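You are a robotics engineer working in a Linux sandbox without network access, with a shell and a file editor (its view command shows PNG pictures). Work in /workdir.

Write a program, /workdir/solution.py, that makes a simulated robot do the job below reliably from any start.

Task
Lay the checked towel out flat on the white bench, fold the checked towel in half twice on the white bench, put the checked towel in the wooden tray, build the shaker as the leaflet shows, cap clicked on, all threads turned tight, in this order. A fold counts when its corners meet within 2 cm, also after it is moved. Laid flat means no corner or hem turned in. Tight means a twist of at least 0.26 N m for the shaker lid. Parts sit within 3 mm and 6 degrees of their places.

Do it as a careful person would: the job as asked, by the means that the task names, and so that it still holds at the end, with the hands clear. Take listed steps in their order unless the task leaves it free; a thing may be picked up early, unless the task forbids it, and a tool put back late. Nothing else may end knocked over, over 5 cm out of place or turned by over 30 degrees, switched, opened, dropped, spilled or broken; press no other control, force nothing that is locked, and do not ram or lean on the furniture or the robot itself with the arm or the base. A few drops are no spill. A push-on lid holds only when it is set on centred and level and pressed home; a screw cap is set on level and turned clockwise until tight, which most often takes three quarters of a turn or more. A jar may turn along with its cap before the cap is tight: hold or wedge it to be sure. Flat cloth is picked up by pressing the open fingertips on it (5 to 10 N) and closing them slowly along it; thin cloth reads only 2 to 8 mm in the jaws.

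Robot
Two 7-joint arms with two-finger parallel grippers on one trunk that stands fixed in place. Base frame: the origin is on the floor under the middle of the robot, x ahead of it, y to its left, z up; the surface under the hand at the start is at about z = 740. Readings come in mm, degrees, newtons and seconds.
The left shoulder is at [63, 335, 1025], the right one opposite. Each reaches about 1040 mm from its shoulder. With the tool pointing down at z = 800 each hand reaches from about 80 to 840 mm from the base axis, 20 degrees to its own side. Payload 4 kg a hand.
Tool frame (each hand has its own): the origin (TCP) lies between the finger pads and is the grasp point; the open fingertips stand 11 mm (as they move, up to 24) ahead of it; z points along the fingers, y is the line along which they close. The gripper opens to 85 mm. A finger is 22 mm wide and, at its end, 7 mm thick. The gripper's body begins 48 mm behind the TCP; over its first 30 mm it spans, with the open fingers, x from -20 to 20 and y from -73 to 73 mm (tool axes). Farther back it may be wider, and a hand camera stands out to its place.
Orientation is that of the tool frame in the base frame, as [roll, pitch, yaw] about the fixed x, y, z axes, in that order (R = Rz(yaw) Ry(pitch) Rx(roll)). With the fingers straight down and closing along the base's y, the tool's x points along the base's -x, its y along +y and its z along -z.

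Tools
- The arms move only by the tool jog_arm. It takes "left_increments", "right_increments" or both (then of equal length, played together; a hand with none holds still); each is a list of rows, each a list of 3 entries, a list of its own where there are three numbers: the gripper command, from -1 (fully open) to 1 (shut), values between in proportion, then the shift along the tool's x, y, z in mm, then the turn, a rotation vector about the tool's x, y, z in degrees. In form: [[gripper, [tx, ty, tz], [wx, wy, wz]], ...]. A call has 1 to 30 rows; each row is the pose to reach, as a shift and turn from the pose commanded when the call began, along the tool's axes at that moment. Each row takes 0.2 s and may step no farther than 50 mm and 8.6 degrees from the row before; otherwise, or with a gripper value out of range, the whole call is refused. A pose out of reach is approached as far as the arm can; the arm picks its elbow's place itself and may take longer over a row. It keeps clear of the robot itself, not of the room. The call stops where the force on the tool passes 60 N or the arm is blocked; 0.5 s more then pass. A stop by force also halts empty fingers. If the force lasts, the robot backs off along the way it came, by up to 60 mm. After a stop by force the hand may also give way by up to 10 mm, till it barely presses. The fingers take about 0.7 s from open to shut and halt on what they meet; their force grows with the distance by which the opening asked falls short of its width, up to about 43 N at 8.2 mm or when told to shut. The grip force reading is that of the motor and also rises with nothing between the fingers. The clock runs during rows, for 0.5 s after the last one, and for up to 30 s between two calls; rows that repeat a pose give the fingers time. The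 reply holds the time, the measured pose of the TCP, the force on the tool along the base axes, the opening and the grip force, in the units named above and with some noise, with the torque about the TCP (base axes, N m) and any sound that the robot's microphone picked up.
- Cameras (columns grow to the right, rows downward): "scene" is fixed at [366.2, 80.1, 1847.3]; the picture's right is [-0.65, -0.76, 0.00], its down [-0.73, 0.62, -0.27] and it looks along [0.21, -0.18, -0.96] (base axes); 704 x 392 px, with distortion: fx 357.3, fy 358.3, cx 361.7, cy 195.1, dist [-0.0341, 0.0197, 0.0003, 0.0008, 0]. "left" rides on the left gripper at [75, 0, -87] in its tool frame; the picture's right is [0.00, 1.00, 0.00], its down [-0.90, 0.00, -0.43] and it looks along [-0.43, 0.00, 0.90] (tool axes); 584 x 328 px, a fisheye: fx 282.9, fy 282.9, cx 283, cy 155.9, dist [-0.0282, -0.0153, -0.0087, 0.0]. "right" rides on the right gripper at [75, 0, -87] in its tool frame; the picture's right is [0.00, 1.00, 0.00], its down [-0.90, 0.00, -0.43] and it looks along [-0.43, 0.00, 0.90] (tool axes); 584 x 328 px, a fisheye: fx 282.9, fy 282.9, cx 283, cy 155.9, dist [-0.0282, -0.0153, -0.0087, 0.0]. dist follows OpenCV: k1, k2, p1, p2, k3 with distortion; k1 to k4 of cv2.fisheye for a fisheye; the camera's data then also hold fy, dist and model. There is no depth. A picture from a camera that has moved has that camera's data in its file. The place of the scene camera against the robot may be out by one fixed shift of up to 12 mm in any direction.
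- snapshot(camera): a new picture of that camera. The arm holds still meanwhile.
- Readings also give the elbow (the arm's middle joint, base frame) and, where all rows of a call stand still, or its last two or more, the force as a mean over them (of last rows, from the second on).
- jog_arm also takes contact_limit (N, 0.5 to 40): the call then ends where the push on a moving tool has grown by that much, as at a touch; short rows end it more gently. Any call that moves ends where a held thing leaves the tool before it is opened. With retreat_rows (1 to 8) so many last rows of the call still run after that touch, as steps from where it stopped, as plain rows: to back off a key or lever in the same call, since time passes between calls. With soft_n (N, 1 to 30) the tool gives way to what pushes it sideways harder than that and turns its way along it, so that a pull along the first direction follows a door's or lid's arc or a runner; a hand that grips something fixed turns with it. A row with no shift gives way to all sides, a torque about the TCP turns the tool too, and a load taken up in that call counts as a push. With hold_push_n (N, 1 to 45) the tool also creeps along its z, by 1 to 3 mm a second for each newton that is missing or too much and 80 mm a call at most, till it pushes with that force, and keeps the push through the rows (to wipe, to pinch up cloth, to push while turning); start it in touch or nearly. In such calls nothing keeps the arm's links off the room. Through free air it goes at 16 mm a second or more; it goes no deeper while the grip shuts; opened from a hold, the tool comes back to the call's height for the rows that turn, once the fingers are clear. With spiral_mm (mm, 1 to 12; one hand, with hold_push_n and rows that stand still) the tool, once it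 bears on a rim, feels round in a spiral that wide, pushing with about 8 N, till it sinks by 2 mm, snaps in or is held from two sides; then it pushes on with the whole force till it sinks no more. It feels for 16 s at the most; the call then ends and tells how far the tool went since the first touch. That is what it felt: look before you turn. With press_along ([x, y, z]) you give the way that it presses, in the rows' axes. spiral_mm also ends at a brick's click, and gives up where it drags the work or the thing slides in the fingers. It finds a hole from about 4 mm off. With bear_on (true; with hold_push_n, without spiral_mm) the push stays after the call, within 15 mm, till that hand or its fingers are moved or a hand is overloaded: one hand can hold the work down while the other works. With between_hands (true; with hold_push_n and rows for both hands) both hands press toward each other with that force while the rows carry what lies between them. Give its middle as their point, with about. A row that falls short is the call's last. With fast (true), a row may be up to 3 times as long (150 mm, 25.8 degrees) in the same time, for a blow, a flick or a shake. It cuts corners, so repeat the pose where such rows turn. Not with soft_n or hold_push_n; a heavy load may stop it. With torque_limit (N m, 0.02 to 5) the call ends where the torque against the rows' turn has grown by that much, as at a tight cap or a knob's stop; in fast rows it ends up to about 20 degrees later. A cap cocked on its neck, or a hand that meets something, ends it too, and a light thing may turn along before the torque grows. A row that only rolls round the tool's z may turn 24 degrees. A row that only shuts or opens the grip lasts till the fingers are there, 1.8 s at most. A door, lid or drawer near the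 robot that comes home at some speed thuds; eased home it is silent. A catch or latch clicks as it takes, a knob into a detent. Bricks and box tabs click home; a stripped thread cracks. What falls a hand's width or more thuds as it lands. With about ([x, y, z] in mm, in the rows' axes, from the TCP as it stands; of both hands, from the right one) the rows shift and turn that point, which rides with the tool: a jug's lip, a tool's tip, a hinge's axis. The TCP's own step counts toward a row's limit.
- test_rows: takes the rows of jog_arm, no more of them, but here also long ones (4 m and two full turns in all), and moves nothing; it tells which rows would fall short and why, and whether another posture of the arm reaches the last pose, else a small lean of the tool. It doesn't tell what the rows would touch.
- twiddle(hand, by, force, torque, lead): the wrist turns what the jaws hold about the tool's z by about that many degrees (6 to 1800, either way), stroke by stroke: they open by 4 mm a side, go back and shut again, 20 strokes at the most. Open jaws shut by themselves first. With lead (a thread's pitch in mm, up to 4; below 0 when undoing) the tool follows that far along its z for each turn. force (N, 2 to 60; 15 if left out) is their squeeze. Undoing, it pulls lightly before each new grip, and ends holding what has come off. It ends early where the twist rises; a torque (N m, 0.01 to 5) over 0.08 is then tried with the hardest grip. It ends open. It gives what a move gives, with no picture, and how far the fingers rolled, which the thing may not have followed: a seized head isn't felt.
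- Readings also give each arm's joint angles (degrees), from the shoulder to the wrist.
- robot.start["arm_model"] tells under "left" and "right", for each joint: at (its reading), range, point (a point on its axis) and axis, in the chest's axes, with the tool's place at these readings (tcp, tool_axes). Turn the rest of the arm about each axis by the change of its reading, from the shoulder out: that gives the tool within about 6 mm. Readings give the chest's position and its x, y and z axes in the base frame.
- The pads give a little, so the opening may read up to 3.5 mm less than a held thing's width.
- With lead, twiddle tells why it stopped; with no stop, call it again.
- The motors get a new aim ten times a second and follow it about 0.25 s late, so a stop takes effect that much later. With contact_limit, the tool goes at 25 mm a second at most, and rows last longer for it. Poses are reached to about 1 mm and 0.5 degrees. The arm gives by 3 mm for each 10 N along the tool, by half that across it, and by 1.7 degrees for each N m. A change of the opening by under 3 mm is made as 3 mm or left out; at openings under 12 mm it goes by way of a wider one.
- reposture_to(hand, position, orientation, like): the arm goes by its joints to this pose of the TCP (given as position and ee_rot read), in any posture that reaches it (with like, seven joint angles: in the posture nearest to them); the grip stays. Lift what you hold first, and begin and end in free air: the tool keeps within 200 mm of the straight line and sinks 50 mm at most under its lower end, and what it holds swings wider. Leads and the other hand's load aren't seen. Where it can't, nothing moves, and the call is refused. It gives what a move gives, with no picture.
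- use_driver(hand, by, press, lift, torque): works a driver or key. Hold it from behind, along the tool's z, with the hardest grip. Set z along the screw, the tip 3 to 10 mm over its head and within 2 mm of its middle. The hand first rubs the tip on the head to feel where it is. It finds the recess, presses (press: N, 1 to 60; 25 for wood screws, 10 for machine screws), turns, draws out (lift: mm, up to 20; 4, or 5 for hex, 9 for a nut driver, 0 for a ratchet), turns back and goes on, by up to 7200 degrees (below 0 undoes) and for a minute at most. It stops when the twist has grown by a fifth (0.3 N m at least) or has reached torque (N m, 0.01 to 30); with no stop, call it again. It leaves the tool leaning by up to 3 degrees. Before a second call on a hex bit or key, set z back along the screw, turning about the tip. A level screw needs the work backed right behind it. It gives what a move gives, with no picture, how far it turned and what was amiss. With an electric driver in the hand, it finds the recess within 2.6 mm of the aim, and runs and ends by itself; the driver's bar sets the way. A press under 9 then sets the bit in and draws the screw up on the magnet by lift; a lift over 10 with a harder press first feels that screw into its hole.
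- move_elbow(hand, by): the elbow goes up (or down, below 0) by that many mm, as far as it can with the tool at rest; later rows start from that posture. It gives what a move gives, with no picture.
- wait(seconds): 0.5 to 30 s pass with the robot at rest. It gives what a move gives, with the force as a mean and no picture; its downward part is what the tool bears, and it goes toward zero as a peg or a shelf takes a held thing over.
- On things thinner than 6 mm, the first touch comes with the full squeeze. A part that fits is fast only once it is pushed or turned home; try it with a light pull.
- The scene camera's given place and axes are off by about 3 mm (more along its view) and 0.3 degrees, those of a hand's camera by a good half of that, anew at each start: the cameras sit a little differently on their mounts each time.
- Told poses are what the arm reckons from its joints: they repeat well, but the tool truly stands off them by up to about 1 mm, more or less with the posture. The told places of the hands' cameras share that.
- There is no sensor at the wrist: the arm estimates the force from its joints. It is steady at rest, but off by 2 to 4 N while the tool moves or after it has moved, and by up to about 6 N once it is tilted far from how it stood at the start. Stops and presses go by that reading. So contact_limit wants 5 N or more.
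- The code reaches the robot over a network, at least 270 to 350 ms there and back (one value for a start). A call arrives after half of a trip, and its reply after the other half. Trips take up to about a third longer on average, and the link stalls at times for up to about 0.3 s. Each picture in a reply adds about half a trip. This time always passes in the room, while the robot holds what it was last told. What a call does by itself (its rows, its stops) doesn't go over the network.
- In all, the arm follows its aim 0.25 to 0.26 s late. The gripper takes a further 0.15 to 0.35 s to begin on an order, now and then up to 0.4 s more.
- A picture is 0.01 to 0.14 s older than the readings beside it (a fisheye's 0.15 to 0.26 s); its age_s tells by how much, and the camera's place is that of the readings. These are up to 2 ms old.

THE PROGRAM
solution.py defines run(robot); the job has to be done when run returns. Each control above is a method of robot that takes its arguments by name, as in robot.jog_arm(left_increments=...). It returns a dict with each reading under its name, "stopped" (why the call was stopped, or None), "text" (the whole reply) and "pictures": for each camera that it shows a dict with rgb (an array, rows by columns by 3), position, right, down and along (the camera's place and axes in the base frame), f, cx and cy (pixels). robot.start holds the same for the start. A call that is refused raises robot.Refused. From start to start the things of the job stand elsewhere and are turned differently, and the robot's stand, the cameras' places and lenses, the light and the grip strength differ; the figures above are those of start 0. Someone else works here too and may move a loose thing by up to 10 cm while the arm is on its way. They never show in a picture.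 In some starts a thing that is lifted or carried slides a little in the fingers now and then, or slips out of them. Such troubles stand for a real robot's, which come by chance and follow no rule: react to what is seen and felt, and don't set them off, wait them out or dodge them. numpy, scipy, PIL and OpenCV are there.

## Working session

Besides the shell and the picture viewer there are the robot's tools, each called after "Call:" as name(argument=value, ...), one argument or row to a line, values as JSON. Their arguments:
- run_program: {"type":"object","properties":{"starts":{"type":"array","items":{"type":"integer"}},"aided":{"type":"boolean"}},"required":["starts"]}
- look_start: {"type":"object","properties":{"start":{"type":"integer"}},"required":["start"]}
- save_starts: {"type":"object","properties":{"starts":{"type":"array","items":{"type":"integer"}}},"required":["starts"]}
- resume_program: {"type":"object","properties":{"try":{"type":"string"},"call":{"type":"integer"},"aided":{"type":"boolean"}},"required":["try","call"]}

Start 0 reads:
t: 0.0
left_position: [456.6, 58.6, 1140.6]
left_ee_rot: [-180.0, 0.0, 180.0]
left_force: [0.0, 0.0, 0.0]
left_moment: [0.0, 0.0, 0.0]
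left_finger_gap: 85.3
left_finger_force: 0.1
left_joint angles: [29.5, 24.0, -8.6, 58.9, 3.5, 97.3, 143.1]
left_elbow: [210.9, 250.8, 1410.1]
right_position: [462.7, -285.5, 1082.9]
right_ee_rot: [180.0, 0.0, 180.0]
right_force: [0.0, 0.0, 0.0]
right_moment: [0.0, 0.0, 0.0]
right_finger_gap: 85.3
right_finger_force: 0.1
right_joint angles: [-30.9, 19.8, -52.7, 83.7, 15.7, 84.2, 158.3]
right_elbow: [174.1, -407.0, 1422.1]
chest position: [-0.1, -0.1, 1024.6]
chest axes: [[1.0, 0.0, 0.0], [0.0, 1.0, 0.0], [0.0, 0.0, 1.0]]
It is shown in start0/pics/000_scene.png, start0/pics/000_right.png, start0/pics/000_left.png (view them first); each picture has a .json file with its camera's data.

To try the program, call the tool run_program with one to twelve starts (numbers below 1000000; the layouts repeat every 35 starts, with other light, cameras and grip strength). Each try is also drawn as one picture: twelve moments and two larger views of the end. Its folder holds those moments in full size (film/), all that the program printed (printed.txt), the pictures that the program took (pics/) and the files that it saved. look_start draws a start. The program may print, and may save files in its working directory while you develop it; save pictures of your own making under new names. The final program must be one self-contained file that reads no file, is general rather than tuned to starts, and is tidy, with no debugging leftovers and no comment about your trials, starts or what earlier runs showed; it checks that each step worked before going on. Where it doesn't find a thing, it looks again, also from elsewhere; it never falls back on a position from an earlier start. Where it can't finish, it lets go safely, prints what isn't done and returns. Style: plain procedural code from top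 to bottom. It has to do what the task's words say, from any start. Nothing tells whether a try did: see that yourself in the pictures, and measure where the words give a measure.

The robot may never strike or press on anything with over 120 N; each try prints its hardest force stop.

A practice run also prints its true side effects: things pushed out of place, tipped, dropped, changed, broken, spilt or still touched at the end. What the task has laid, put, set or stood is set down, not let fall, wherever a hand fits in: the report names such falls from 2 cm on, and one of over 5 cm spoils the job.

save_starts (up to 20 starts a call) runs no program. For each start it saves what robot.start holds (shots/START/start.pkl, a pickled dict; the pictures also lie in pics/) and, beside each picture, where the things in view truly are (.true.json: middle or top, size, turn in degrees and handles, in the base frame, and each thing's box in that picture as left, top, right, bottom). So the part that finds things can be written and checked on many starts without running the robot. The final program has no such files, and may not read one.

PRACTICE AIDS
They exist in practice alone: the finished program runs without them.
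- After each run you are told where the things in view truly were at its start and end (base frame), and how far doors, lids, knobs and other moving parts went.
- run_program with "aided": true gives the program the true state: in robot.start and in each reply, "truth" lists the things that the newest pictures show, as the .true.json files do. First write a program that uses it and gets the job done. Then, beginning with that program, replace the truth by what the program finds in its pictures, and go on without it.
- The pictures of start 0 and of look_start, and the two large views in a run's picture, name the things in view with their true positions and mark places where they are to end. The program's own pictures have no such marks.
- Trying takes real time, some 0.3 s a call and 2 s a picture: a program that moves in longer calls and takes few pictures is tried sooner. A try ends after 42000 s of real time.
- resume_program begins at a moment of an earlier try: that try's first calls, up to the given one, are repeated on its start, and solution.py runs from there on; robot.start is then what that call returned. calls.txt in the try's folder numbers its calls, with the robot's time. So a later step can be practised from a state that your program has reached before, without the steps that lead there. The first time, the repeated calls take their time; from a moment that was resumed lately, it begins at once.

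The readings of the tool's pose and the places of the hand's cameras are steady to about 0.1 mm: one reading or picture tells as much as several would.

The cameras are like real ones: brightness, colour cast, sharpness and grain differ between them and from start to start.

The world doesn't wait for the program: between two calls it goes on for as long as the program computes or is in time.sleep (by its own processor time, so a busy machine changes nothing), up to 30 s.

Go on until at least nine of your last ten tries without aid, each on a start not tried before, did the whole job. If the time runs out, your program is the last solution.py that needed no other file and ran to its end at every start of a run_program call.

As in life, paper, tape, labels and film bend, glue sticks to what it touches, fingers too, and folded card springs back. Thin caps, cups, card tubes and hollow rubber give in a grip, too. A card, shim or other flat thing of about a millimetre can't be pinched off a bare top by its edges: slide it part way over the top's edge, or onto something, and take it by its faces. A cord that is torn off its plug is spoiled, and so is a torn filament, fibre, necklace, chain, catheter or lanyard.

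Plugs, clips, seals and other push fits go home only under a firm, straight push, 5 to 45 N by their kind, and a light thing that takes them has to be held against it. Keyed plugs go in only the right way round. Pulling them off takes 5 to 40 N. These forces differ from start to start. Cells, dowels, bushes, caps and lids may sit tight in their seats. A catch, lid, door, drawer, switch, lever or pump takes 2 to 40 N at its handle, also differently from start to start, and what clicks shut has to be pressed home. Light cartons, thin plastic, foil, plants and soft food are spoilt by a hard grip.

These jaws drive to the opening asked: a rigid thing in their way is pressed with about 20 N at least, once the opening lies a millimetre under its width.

```bash
cd /workdir; ls -laR . | head -50; cat start0/pics/*.json; nproc; free -g; python3 -c "import cv2, scipy, numpy; print(cv2.__version__, scipy.__version__, numpy.__version__)"; pip list 2>/dev/null
```

```text
.:
total 16
drwxr-xr-x  4 agent agent 4096 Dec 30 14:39 .
drwxr-xr-x 22 root  root  4096 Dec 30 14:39 ..
drwxr-xr-x  2 agent agent 4096 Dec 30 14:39 pics
drwxr-xr-x  3 agent agent 4096 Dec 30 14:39 start0

./pics:
total 8
drwxr-xr-x 2 agent agent 4096 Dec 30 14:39 .
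drwxr-xr-x 4 agent agent 4096 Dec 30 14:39 ..

./start0:
total 12
drwxr-xr-x 3 agent agent 4096 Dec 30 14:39 .
drwxr-xr-x 4 agent agent 4096 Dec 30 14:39 ..
drwxr-xr-x 2 agent agent 4096 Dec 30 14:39 pics

./start0/pics:
total 956
drwxr-xr-x 2 agent agent   4096 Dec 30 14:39 .
drwxr-xr-x 3 agent agent   4096 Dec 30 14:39 ..
-rw-r--r-- 1 agent agent    269 Jan  1  1970 000_left.json
-rw-r--r-- 1 agent agent 282510 Jan  1  1970 000_left.png
-rw-r--r-- 1 agent agent    270 Jan  1  1970 000_right.json
-rw-r--r-- 1 agent agent 267926 Jan  1  1970 000_right.png
-rw-r--r-- 1 agent agent    272 Jan  1  1970 000_scene.json
-rw-r--r-- 1 agent agent 404547 Jan  1  1970 000_scene.png
{"position": [382.4, 59.3, 1228.1], "right": [-0.0012, 1.0, -0.0006], "down": [0.9023, 0.0014, 0.4311], "along": [0.4311, -0.0001, -0.9023], "f": 282.9, "cx": 283.0, "cy": 155.9, "fy": 282.9, "dist": [-0.0282, -0.0153, -0.0087, 0.0], "model": "fisheye", "age_s": 0.218}{"position": [386.7, -284.8, 1170.0], "right": [-0.0009, 1.0, -0.001], "down": [0.9023, 0.0012, 0.4312], "along": [0.4312, -0.0005, -0.9023], "f": 282.9, "cx": 283.0, "cy": 155.9, "fy": 282.9, "dist": [-0.0282, -0.0153, -0.0087, 0.0], "model": "fisheye", "age_s": 0.241}{"position": [366.2, 80.1, 1847.3], "right": [-0.646, -0.7634, 0.0], "down": [-0.734, 0.6211, -0.2747], "along": [0.2097, -0.1775, -0.9615], "f": 357.3, "cx": 361.7, "cy": 195.1, "fy": 358.3, "dist": [-0.0341, 0.0197, 0.0003, 0.0008, 0], "model": "radial", "age_s": 0.036}2
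               total        used        free      shared  buff/cache   available
Mem:               3           0           3           0           0           3
Swap:              0           0           0
4.12.0 1.16.1 2.3.5
```

View /workdir/start0/pics/000_scene.png

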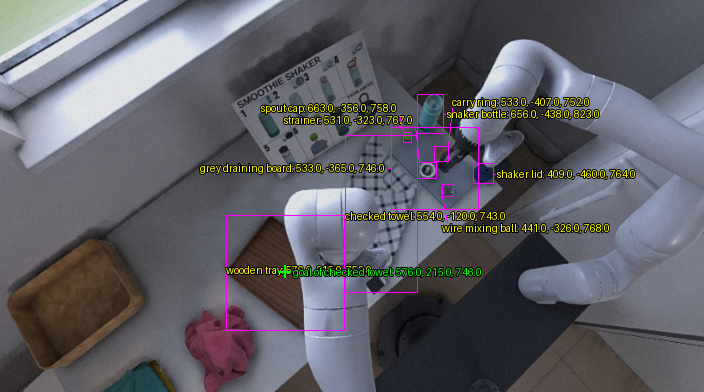

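View /workdir/start0/pics/000_right.png

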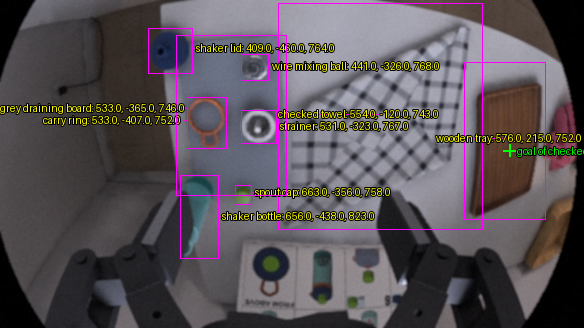

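View /workdir/start0/pics/000_left.png

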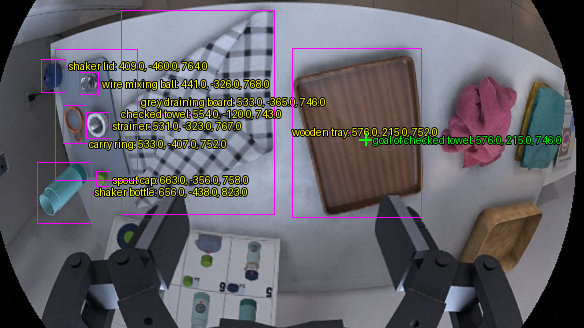

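Call:
save_starts(
  starts=[0,1,2,3,4,5,6,7,8,9,10,11,12,13,14,15,16,17,18,19],
)

```text
shots/0: start.pkl, pics/000_scene.true.json, pics/000_right.true.json, pics/000_left.true.json
shots/1: start.pkl, pics/000_scene.true.json, pics/000_right.true.json, pics/000_left.true.json
shots/2: start.pkl, pics/000_scene.true.json, pics/000_right.true.json, pics/000_left.true.json
shots/3: start.pkl, pics/000_scene.true.json, pics/000_right.true.json, pics/000_left.true.json
shots/4: start.pkl, pics/000_scene.true.json, pics/000_right.true.json, pics/000_left.true.json
shots/5: start.pkl, pics/000_scene.true.json, pics/000_right.true.json, pics/000_left.true.json
shots/6: start.pkl, pics/000_scene.true.json, pics/000_right.true.json, pics/000_left.true.json
shots/7: start.pkl, pics/000_scene.true.json, pics/000_right.true.json, pics/000_left.true.json
shots/8: start.pkl, pics/000_scene.true.json, pics/000_right.true.json, pics/000_left.true.json
shots/9: start.pkl, pics/000_scene.true.json, pics/000_right.true.json, pics/000_left.true.json
shots/10: start.pkl, pics/000_scene.true.json, pics/000_right.true.json, pics/000_left.true.json
shots/11: start.pkl, pics/000_scene.true.json, pics/000_right.true.json, pics/000_left.true.json
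shots/12: start.pkl, pics/000_scene.true.json, pics/000_right.true.json, pics/000_left.true.json
shots/13: start.pkl, pics/000_scene.true.json, pics/000_right.true.json, pics/000_left.true.json
shots/14: start.pkl, pics/000_scene.true.json, pics/000_right.true.json, pics/000_left.true.json
shots/15: start.pkl, pics/000_scene.true.json, pics/000_right.true.json, pics/000_left.true.json
shots/16: start.pkl, pics/000_scene.true.json, pics/000_right.true.json, pics/000_left.true.json
shots/17: start.pkl, pics/000_scene.true.json, pics/000_right.true.json, pics/000_left.true.json
shots/18: start.pkl, pics/000_scene.true.json, pics/000_right.true.json, pics/000_left.true.json
shots/19: start.pkl, pics/000_scene.true.json, pics/000_right.true.json, pics/000_left.true.json
```

```bash
cd /workdir; ls shots shots/0 shots/0/pics; cat shots/0/pics/000_scene.true.json; echo; python3 -c "
import pickle
d=pickle.load(open('shots/0/start.pkl','rb'))
for k,v in d.items():
    if k=='pictures':
        for c,p in v.items():
            print(c,{kk:(vv if kk!='rgb' else vv.shape) for kk,vv in p.items()})
    else: print(k,repr(v))
"
```

```text
shots:
0
1
10
11
12
13
14
15
16
17
18
19
2
3
4
5
6
7
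8
9

shots/0:
pics
start.pkl

shots/0/pics:
000_left.json
000_left.png
000_left.true.json
000_right.json
000_right.png
000_right.true.json
000_scene.json
000_scene.png
000_scene.true.json
{"time_s": 0.0, "things": [{"name": "checked towel", "centre": [554.0, -120.0, 743.0], "corners": [[743.0, -273.0, 755.0], [600.0, 38.0, 748.0], [347.0, 43.0, 744.0], [515.0, -268.0, 749.0]], "top_z": 762.0, "own_corners": [[347.0, 43.0, 744.0], [586.0, -129.0, 743.0], [723.0, -298.0, 741.0], [488.0, -103.0, 742.0]], "lies_open": 0.57, "box": [345, 135, 417, 292]}, {"name": "white bench", "top": [680.0, 210.0, 740.0], "size": [1360.0, 680.0], "yaw": -90.0}, {"name": "linen tray", "top": [576.0, 215.0, 746.0], "size": [208.0, 278.0], "yaw": -75.0}, {"name": "shaker bottle", "centre": [656.0, -438.0, 823.0], "size": [58.0, 58.0, 150.0], "yaw": -16.0, "tilt": 0, "foot_top_z": [748.0, 898.0], "box": [417, 94, 443, 133]}, {"name": "wire mixing ball", "centre": [441.0, -326.0, 768.0], "size": [38.0, 38.0, 38.0], "yaw": -88.0, "tilt": 0, "foot_top_z": [749.0, 787.0], "box": [442, 184, 453, 196]}, {"name": "strainer", "centre": [531.0, -323.0, 767.0], "size": [52.0, 49.0, 39.0], "yaw": -88.0, "tilt": 0, "foot_top_z": [748.0, 787.0], "box": [419, 162, 436, 178]}, {"name": "carry ring", "centre": [533.0, -407.0, 752.0], "size": [60.0, 87.0, 8.0], "yaw": -88.0, "tilt": 0, "foot_top_z": [748.0, 756.0], "box": [434, 146, 448, 161]}, {"name": "shaker lid", "centre": [409.0, -460.0, 764.0], "size": [60.0, 60.0, 38.0], "yaw": -154.0, "tilt": 10, "foot_top_z": [738.0, 789.0], "box": [473, 163, 493, 183]}, {"name": "spout cap", "centre": [663.0, -356.0, 758.0], "size": [27.0, 27.0, 20.0], "yaw": 114.0, "tilt": 0, "foot_top_z": [748.0, 768.0], "box": [403, 132, 411, 142]}, {"name": "grey draining board",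 "centre": [533.0, -365.0, 746.0], "size": [160.0, 270.0, 13.0], "yaw": -88.0, "tilt": 0, "foot_top_z": [740.0, 753.0], "box": [391, 127, 478, 209]}, {"name": "wooden tray", "centre": [576.0, 215.0, 752.0], "size": [220.0, 290.0, 25.0], "yaw": -75.0, "tilt": 0, "foot_top_z": [740.0, 765.0], "box": [226, 215, 344, 330]}]}
stopped None
text 't: 0.0\nleft_position: [456.6, 58.6, 1140.6]\nleft_ee_rot: [-180.0, 0.0, 180.0]\nleft_force: [0.0, 0.0, 0.0]\nleft_moment: [0.0, 0.0, 0.0]\nleft_finger_gap: 85.3\nleft_finger_force: 0.1\nleft_joint angles: [29.5, 24.0, -8.6, 58.9, 3.5, 97.3, 143.1]\nleft_elbow: [210.9, 250.8, 1410.1]\nright_position: [462.7, -285.5, 1082.9]\nright_ee_rot: [180.0, 0.0, 180.0]\nright_force: [0.0, 0.0, 0.0]\nright_moment: [0.0, 0.0, 0.0]\nright_finger_gap: 85.3\nright_finger_force: 0.1\nright_joint angles: [-30.9, 19.8, -52.7, 83.7, 15.7, 84.2, 158.3]\nright_elbow: [174.1, -407.0, 1422.1]\nchest position: [-0.1, -0.1, 1024.6]\nchest axes: [[1.0, 0.0, 0.0], [0.0, 1.0, 0.0], [0.0, 0.0, 1.0]]'
t 0.0
left_position [456.6, 58.6, 1140.6]
left_ee_rot [-180.0, 0.0, 180.0]
left_force [0.0, 0.0, 0.0]
left_moment [0.0, 0.0, 0.0]
left_finger_gap 85.3
left_finger_force 0.1
left_joint angles [29.5, 24.0, -8.6, 58.9, 3.5, 97.3, 143.1]
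left_elbow [210.9, 250.8, 1410.1]
right_position [462.7, -285.5, 1082.9]
right_ee_rot [180.0, 0.0, 180.0]
right_force [0.0, 0.0, 0.0]
right_moment [0.0, 0.0, 0.0]
right_finger_gap 85.3
right_finger_force 0.1
right_joint angles [-30.9, 19.8, -52.7, 83.7, 15.7, 84.2, 158.3]
right_elbow [174.1, -407.0, 1422.1]
chest position [-0.1, -0.1, 1024.6]
chest axes [[1.0, 0.0, 0.0], [0.0, 1.0, 0.0], [0.0, 0.0, 1.0]]
scene {'position': array([ 366.2,   80.1, 1847.3]), 'right': array([-0.646 , -0.7634,  0.    ]), 'down': array([-0.734 ,  0.6211, -0.2747]), 'along': array([ 0.2097, -0.1775, -0.9615]), 'f': 357.3, 'cx': 361.7, 'cy': 195.1, 'fy': 358.3, 'dist': array([-0.0341,  0.0197,  0.0003,  0.0008,  0.    ]), 'model': 'radial', 'age_s': 0.036, 'rgb': (392, 704, 3)}
right {'position': array([ 386.7, -284.8, 1170. ]), 'right': array([-9.e-04,  1.e+00, -1.e-03]), 'down': array([0.9023, 0.0012, 0.4312]), 'along': array([ 4.312e-01, -5.000e-04, -9.023e-01]), 'f': 282.9, 'cx': 283.0, 'cy': 155.9, 'fy': 282.9, 'dist': array([-0.0282, -0.0153, -0.0087,  0.    ]), 'model': 'fisheye', 'age_s': 0.241, 'rgb': (328, 584, 3)}
left {'position': array([ 382.4,   59.3, 1228.1]), 'right': array([-1.2e-03,  1.0e+00, -6.0e-04]), 'down': array([0.9023, 0.0014, 0.4311]), 'along': array([ 4.311e-01, -1.000e-04, -9.023e-01]), 'f': 282.9, 'cx': 283.0, 'cy': 155.9, 'fy': 282.9, 'dist': array([-0.0282, -0.0153, -0.0087,  0.    ]), 'model': 'fisheye', 'age_s': 0.218, 'rgb': (328, 584, 3)}
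arm_model {'left': {'at': [29.48, 23.98, -8.57, 58.93, 3.53, 97.29, 143.11], 'range': [[-175.0, 175.0], [-126.0, 126.0], [-175.0, 175.0], [2.0, 145.0], [-175.0, 175.0], [-117.0, 117.0], [-175.0, 175.0]], 'point': [[60.0, 330.0, -128.4], [62.6, 334.7, 0.0], [140.2, 298.1, 192.2], [210.8, 251.0, 384.8], [372.3, 121.9, 411.7], [456.3, 58.7, 425.2], [456.3, 58.6, 257.8]], 'axis': [[0.0, 0.0, -1.0], [0.4922, 0.8705, 0.0], [0.3538, -0.2, 0.9137], [0.6052, 0.7938, -0.0605], [0.7934, -0.5952, 0.1273], [0.6, 0.8, 0.0005], [0.0006, 0.0002, -1.0]], 'slides': [False, False, False, False, False, False, False], 'tcp': [456.3, 58.6, 115.7], 'tool_axes': [[-1.0, -0.0004, -0.0006], [-0.0004, 1.0, 0.0002], [0.0006, 0.0002, -1.0]]}, 'right': {'at': [-30.87, 19.78, -52.69, 83.7, 15.72, 84.19, 158.25], 'range': [[-175.0, 175.0], [-126.0, 126.0], [-175.0, 175.0], [2.0, 145.0], [-175.0, 175.0], [-117.0, 117.0], [-175.0, 175.0]], 'point': [[60.0, -330.0, -128.4], [57.2, -334.6, 0.0], [115.1, -376.6, 198.0], [174.1, -407.4, 397.6], [364.6, -324.8, 378.4], [462.4, -285.5, 367.7], [462.5, -285.4, 200.3]], 'axis': [[0.0, 0.0, 1.0], [0.513, 0.8584, 0.0], [-0.2905, 0.1736, -0.941], [-0.3315, 0.9043, 0.2692], [-0.9241, -0.3687, 0.1007], [-0.3706, 0.9288, -0.0003], [-0.0007, 0.0001, 1.0]], 'slides': [False, False, False, False, False, False, False], 'tcp': [462.6, -285.4, 58.2], 'tool_axes': [[-1.0, -0.0001, -0.0007], [-0.0001, 1.0, -0.0001], [0.0007, -0.0001, -1.0]]}}
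```

Call:
save_starts(
  starts=[20,21,22,23,24,25,26,27,28,29,30,31,32,33,34],
)

```text
shots/20: start.pkl, pics/000_scene.true.json, pics/000_right.true.json, pics/000_left.true.json
shots/21: start.pkl, pics/000_scene.true.json, pics/000_right.true.json, pics/000_left.true.json
shots/22: start.pkl, pics/000_scene.true.json, pics/000_right.true.json, pics/000_left.true.json
shots/23: start.pkl, pics/000_scene.true.json, pics/000_right.true.json, pics/000_left.true.json
shots/24: start.pkl, pics/000_scene.true.json, pics/000_right.true.json, pics/000_left.true.json
shots/25: start.pkl, pics/000_scene.true.json, pics/000_right.true.json, pics/000_left.true.json
shots/26: start.pkl, pics/000_scene.true.json, pics/000_right.true.json, pics/000_left.true.json
shots/27: start.pkl, pics/000_scene.true.json, pics/000_right.true.json, pics/000_left.true.json
shots/28: start.pkl, pics/000_scene.true.json, pics/000_right.true.json, pics/000_left.true.json
shots/29: start.pkl, pics/000_scene.true.json, pics/000_right.true.json, pics/000_left.true.json
shots/30: start.pkl, pics/000_scene.true.json, pics/000_right.true.json, pics/000_left.true.json
shots/31: start.pkl, pics/000_scene.true.json, pics/000_right.true.json, pics/000_left.true.json
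shots/32: start.pkl, pics/000_scene.true.json, pics/000_right.true.json, pics/000_left.true.json
shots/33: start.pkl, pics/000_scene.true.json, pics/000_right.true.json, pics/000_left.true.json
shots/34: start.pkl, pics/000_scene.true.json, pics/000_right.true.json, pics/000_left.true.json
```

```bash
cd /workdir; cat > mont.py <<'E'
import sys,cv2,numpy as np
def mont(files,out,cols=2,scale=1.0,labels=None):
    ims=[cv2.imread(f) if isinstance(f,str) else f for f in files]
    ims=[cv2.resize(i,None,fx=scale,fy=scale,interpolation=cv2.INTER_CUBIC if scale>1 else cv2.INTER_AREA) for i in ims]
    h=max(i.shape[0] for i in ims);w=max(i.shape[1] for i in ims)
    rows=(len(ims)+cols-1)//cols
    M=np.zeros((rows*h,cols*w,3),np.uint8)
    for k,i in enumerate(ims):
        r,c=divmod(k,cols);M[r*h:r*h+i.shape[0],c*w:c*w+i.shape[1]]=i
        if labels: cv2.putText(M,str(labels[k]),(c*w+4,r*h+16),0,0.5,(0,255,255),1)
    cv2.imwrite(out,M)
if __name__=='__main__':
    out=sys.argv[1];cols=int(sys.argv[2]);sc=float(sys.argv[3]);fs=sys.argv[4:]
    mont(fs,out,cols,sc,[f[-32:] for f in fs])
E
python3 mont.py /tmp/m.png 3 1 $(for s in 1 2 3 4; do for c in scene left right; do echo shots/$s/pics/000_$c.png; done; done)
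python3 - <<'E'
import json,pickle
for s in range(20):
    d=json.load(open(f'shots/{s}/pics/000_scene.true.json'))
    st=pickle.load(open(f'shots/{s}/start.pkl','rb'))
    print(s,st['left_position'],st['right_position'],st['chest position'],st['pictures']['scene']['position'])
    for t in d['things']:
        if s<4: print('   ',{k:v for k,v in t.items() if k not in('box',)})
E
```

```text
0 [456.6, 58.6, 1140.6] [462.7, -285.5, 1082.9] [-0.1, -0.1, 1024.6] [ 366.2   80.1 1847.3]
    {'name': 'checked towel', 'centre': [554.0, -120.0, 743.0], 'corners': [[743.0, -273.0, 755.0], [600.0, 38.0, 748.0], [347.0, 43.0, 744.0], [515.0, -268.0, 749.0]], 'top_z': 762.0, 'own_corners': [[347.0, 43.0, 744.0], [586.0, -129.0, 743.0], [723.0, -298.0, 741.0], [488.0, -103.0, 742.0]], 'lies_open': 0.57}
    {'name': 'white bench', 'top': [680.0, 210.0, 740.0], 'size': [1360.0, 680.0], 'yaw': -90.0}
    {'name': 'linen tray', 'top': [576.0, 215.0, 746.0], 'size': [208.0, 278.0], 'yaw': -75.0}
    {'name': 'shaker bottle', 'centre': [656.0, -438.0, 823.0], 'size': [58.0, 58.0, 150.0], 'yaw': -16.0, 'tilt': 0, 'foot_top_z': [748.0, 898.0]}
    {'name': 'wire mixing ball', 'centre': [441.0, -326.0, 768.0], 'size': [38.0, 38.0, 38.0], 'yaw': -88.0, 'tilt': 0, 'foot_top_z': [749.0, 787.0]}
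    {'name': 'strainer', 'centre': [531.0, -323.0, 767.0], 'size': [52.0, 49.0, 39.0], 'yaw': -88.0, 'tilt': 0, 'foot_top_z': [748.0, 787.0]}
    {'name': 'carry ring', 'centre': [533.0, -407.0, 752.0], 'size': [60.0, 87.0, 8.0], 'yaw': -88.0, 'tilt': 0, 'foot_top_z': [748.0, 756.0]}
    {'name': 'shaker lid', 'centre': [409.0, -460.0, 764.0], 'size': [60.0, 60.0, 38.0], 'yaw': -154.0, 'tilt': 10, 'foot_top_z': [738.0, 789.0]}
    {'name': 'spout cap', 'centre': [663.0, -356.0, 758.0], 'size': [27.0, 27.0, 20.0], 'yaw': 114.0, 'tilt': 0, 'foot_top_z': [748.0, 768.0]}
    {'name': 'grey draining board', 'centre': [533.0, -365.0, 746.0], 'size': [160.0, 270.0, 13.0], 'yaw': -88.0, 'tilt': 0, 'foot_top_z': [740.0, 753.0]}
    {'name': 'wooden tray', 'centre': [576.0, 215.0, 752.0], 'size': [220.0, 290.0, 25.0], 'yaw': -75.0, 'tilt': 0, 'foot_top_z': [740.0, 765.0]}
1 [360.8, 107.8, 1147.9] [459.0, -291.3, 1103.2] [0.2, -0.1, 1024.8] [ 373.5  -20.6 1840.6]
    {'name': 'checked towel', 'centre': [604.0, -120.0, 743.0], 'corners': [[793.0, -273.0, 755.0], [650.0, 38.0, 748.0], [397.0, 43.0, 744.0], [565.0, -268.0, 749.0]], 'top_z': 762.0, 'own_corners': [[397.0, 43.0, 744.0], [636.0, -129.0, 743.0], [773.0, -298.0, 741.0], [538.0, -103.0, 742.0]], 'lies_open': 0.57}
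    {'name': 'white bench', 'top': [730.0, 210.0, 740.0], 'size': [1360.0, 680.0], 'yaw': -90.0}
    {'name': 'linen tray', 'top': [607.0, 223.0, 746.0], 'size': [208.0, 278.0], 'yaw': -98.0}
    {'name': 'shaker bottle', 'centre': [650.0, -398.0, 823.0], 'size': [58.0, 58.0, 150.0], 'yaw': -90.0, 'tilt': 0, 'foot_top_z': [748.0, 898.0]}
    {'name': 'wire mixing ball', 'centre': [470.0, -318.0, 768.0], 'size': [38.0, 38.0, 38.0], 'yaw': -90.0, 'tilt': 0, 'foot_top_z': [749.0, 787.0]}
    {'name': 'strainer', 'centre': [560.0, -318.0, 767.0], 'size': [52.0, 49.0, 39.0], 'yaw': -90.0, 'tilt': 0, 'foot_top_z': [748.0, 787.0]}
    {'name': 'carry ring', 'centre': [558.0, -402.0, 752.0], 'size': [60.0, 87.0, 8.0], 'yaw': -90.0, 'tilt': 0, 'foot_top_z': [748.0, 756.0]}
    {'name': 'shaker lid', 'centre': [446.0, -442.0, 765.0], 'size': [60.0, 60.0, 38.0], 'yaw': -126.0, 'tilt': 12, 'foot_top_z': [739.0, 791.0]}
    {'name': 'spout cap', 'centre': [748.0, -433.0, 750.0], 'size': [27.0, 27.0, 20.0], 'yaw': 161.0, 'tilt': 0, 'foot_top_z': [740.0, 760.0]}
    {'name': 'grey draining board', 'centre': [560.0, -360.0, 746.0], 'size': [160.0, 270.0, 13.0], 'yaw': -90.0, 'tilt': 0, 'foot_top_z': [740.0, 753.0]}
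2 [454.6, 67.7, 1081.9] [392.2, -376.8, 1137.0] [-0.0, 0.0, 1024.8] [ 400.7   54.4 1824.1]
    {'name': 'checked towel', 'centre': [604.0, -220.0, 743.0], 'corners': [[793.0, -373.0, 755.0], [650.0, -62.0, 748.0], [397.0, -57.0, 744.0], [565.0, -368.0, 749.0]], 'top_z': 762.0, 'own_corners': [[397.0, -57.0, 744.0], [636.0, -229.0, 743.0], [773.0, -398.0, 741.0], [538.0, -203.0, 742.0]], 'lies_open': 0.57}
    {'name': 'white bench', 'top': [730.0, 110.0, 740.0], 'size': [1360.0, 680.0], 'yaw': -90.0}
    {'name': 'linen tray', 'top': [698.0, 138.0, 746.0], 'size': [208.0, 278.0], 'yaw': -99.0}
    {'name': 'shaker bottle', 'centre': [668.0, -516.0, 823.0], 'size': [58.0, 58.0, 150.0], 'yaw': -124.0, 'tilt': 0, 'foot_top_z': [748.0, 898.0]}
    {'name': 'wire mixing ball', 'centre': [470.0, -418.0, 768.0], 'size': [38.0, 38.0, 38.0], 'yaw': -90.0, 'tilt': 0, 'foot_top_z': [749.0, 787.0]}
    {'name': 'strainer', 'centre': [560.0, -418.0, 767.0], 'size': [52.0, 49.0, 39.0], 'yaw': -90.0, 'tilt': 0, 'foot_top_z': [748.0, 787.0]}
    {'name': 'carry ring', 'centre': [558.0, -502.0, 752.0], 'size': [60.0, 87.0, 8.0], 'yaw': -90.0, 'tilt': 0, 'foot_top_z': [748.0, 756.0]}
    {'name': 'shaker lid', 'centre': [427.0, -483.0, 767.0], 'size': [60.0, 60.0, 38.0], 'yaw': -173.0, 'tilt': 0, 'foot_top_z': [748.0, 786.0]}
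    {'name': 'spout cap', 'centre': [472.0, -562.0, 750.0], 'size': [27.0, 27.0, 20.0], 'yaw': -161.0, 'tilt': 0, 'foot_top_z': [740.0, 760.0]}
    {'name': 'wooden tray', 'centre': [698.0, 138.0, 752.0], 'size': [220.0, 290.0, 25.0], 'yaw': -99.0, 'tilt': 0, 'foot_top_z': [740.0, 765.0]}
    {'name': 'grey draining board', 'centre': [560.0, -460.0, 746.0], 'size': [160.0, 270.0, 13.0], 'yaw': -90.0, 'tilt': 0, 'foot_top_z': [740.0, 753.0]}
3 [458.6, 39.6, 1154.1] [439.6, -319.6, 1134.9] [-0.0, -0.2, 1024.7] [ 286.5  -81.1 1806.8]
    {'name': 'checked towel', 'centre': [604.0, -120.0, 743.0], 'corners': [[793.0, -273.0, 755.0], [650.0, 38.0, 748.0], [397.0, 43.0, 744.0], [565.0, -268.0, 749.0]], 'top_z': 762.0, 'own_corners': [[397.0, 43.0, 744.0], [636.0, -129.0, 743.0], [773.0, -298.0, 741.0], [538.0, -103.0, 742.0]], 'lies_open': 0.57}
    {'name': 'white bench', 'top': [730.0, 210.0, 740.0], 'size': [1360.0, 680.0], 'yaw': -90.0}
    {'name': 'linen tray', 'top': [582.0, 166.0, 746.0], 'size': [208.0, 278.0], 'yaw': -87.0}
    {'name': 'shaker bottle', 'centre': [689.0, -421.0, 823.0], 'size': [58.0, 58.0, 150.0], 'yaw': 116.0, 'tilt': 0, 'foot_top_z': [748.0, 898.0]}
    {'name': 'wire mixing ball', 'centre': [470.0, -318.0, 768.0], 'size': [38.0, 38.0, 38.0], 'yaw': -90.0, 'tilt': 0, 'foot_top_z': [749.0, 787.0]}
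    {'name': 'strainer', 'centre': [560.0, -318.0, 767.0], 'size': [52.0, 49.0, 39.0], 'yaw': -90.0, 'tilt': 0, 'foot_top_z': [748.0, 787.0]}
    {'name': 'carry ring', 'centre': [558.0, -402.0, 752.0], 'size': [60.0, 87.0, 8.0], 'yaw': -90.0, 'tilt': 0, 'foot_top_z': [748.0, 756.0]}
    {'name': 'shaker lid', 'centre': [448.0, -444.0, 765.0], 'size': [60.0, 60.0, 38.0], 'yaw': 37.0, 'tilt': 12, 'foot_top_z': [737.0, 792.0]}
    {'name': 'spout cap', 'centre': [461.0, -243.0, 750.0], 'size': [27.0, 27.0, 20.0], 'yaw': -18.0, 'tilt': 0, 'foot_top_z': [740.0, 760.0]}
    {'name': 'grey draining board', 'centre': [560.0, -360.0, 746.0], 'size': [160.0, 270.0, 13.0], 'yaw': -90.0, 'tilt': 0, 'foot_top_z': [740.0, 753.0]}
    {'name': 'wooden tray', 'centre': [582.0, 166.0, 752.0], 'size': [220.0, 290.0, 25.0], 'yaw': -87.0, 'tilt': 0, 'foot_top_z': [740.0, 765.0]}
4 [455.9, 58.0, 1153.7] [463.6, -282.9, 1099.6] [0.1, 0.1, 1024.9] [ 199.4   32.2 1803.9]
5 [455.3, 66.7, 1058.8] [416.2, -349.8, 1108.5] [0.0, -0.1, 1024.8] [ 248.1   -9.9 1777.4]
6 [371.1, 60.4, 1151.1] [380.6, -258.3, 1116.5] [-0.1, 0.1, 1024.8] [ 313.2  -68.9 1855.9]
7 [539.9, 61.0, 1084.1] [442.4, -316.3, 1120.1] [-0.1, -0.0, 1024.7] [ 347.7  -41.8 1821.9]
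8 [372.3, 54.1, 1137.2] [473.4, -378.0, 1080.8] [-0.1, 0.3, 1024.9] [ 274.5    5.9 1838.5]
9 [542.5, -32.1, 1079.3] [411.7, -355.3, 1148.4] [0.1, 0.1, 1024.9] [ 339.1 -903.2 1418.5]
10 [580.1, 34.1, 1056.0] [421.6, -343.3, 1113.0] [-0.1, -0.2, 1024.8] [ 222.6  -36.4 1844.9]
11 [458.8, -29.2, 1153.1] [431.4, -455.2, 1052.3] [0.0, -0.0, 1024.6] [ 193.7  -16.9 1804.3]
12 [445.0, 115.5, 1075.4] [463.6, -283.4, 1089.2] [0.1, -0.0, 1024.8] [ 237.3    9.6 1801.9]
13 [449.1, 102.0, 1077.1] [402.3, -365.6, 1145.0] [-0.1, -0.0, 1024.7] [ 257.3   27.5 1871.4]
14 [448.7, 101.7, 1081.1] [384.8, -251.4, 1146.6] [-0.1, 0.0, 1024.8] [ 112.4    3.1 2161.6]
15 [541.8, 42.8, 1091.2] [454.8, -297.4, 1103.7] [0.1, -0.0, 1025.0] [ 252.1 -809.5 1960.2]
16 [460.3, 0.5, 1153.5] [430.2, -456.0, 1116.6] [0.1, -0.0, 1025.1] [ 299.2  -91.5 1840.2]
17 [457.9, -32.6, 1152.3] [458.7, -464.8, 1119.4] [-0.1, 0.0, 1024.7] [ 223.7  702.2 1211. ]
18 [441.3, 132.3, 1114.5] [472.4, -331.3, 1086.2] [0.2, 0.2, 1024.9] [ 163.4  168.3 2168. ]
19 [539.4, 65.8, 1078.6] [403.3, -422.3, 1095.6] [0.1, 0.0, 1025.0] [ 295.2 -149.4 1825.4]
```

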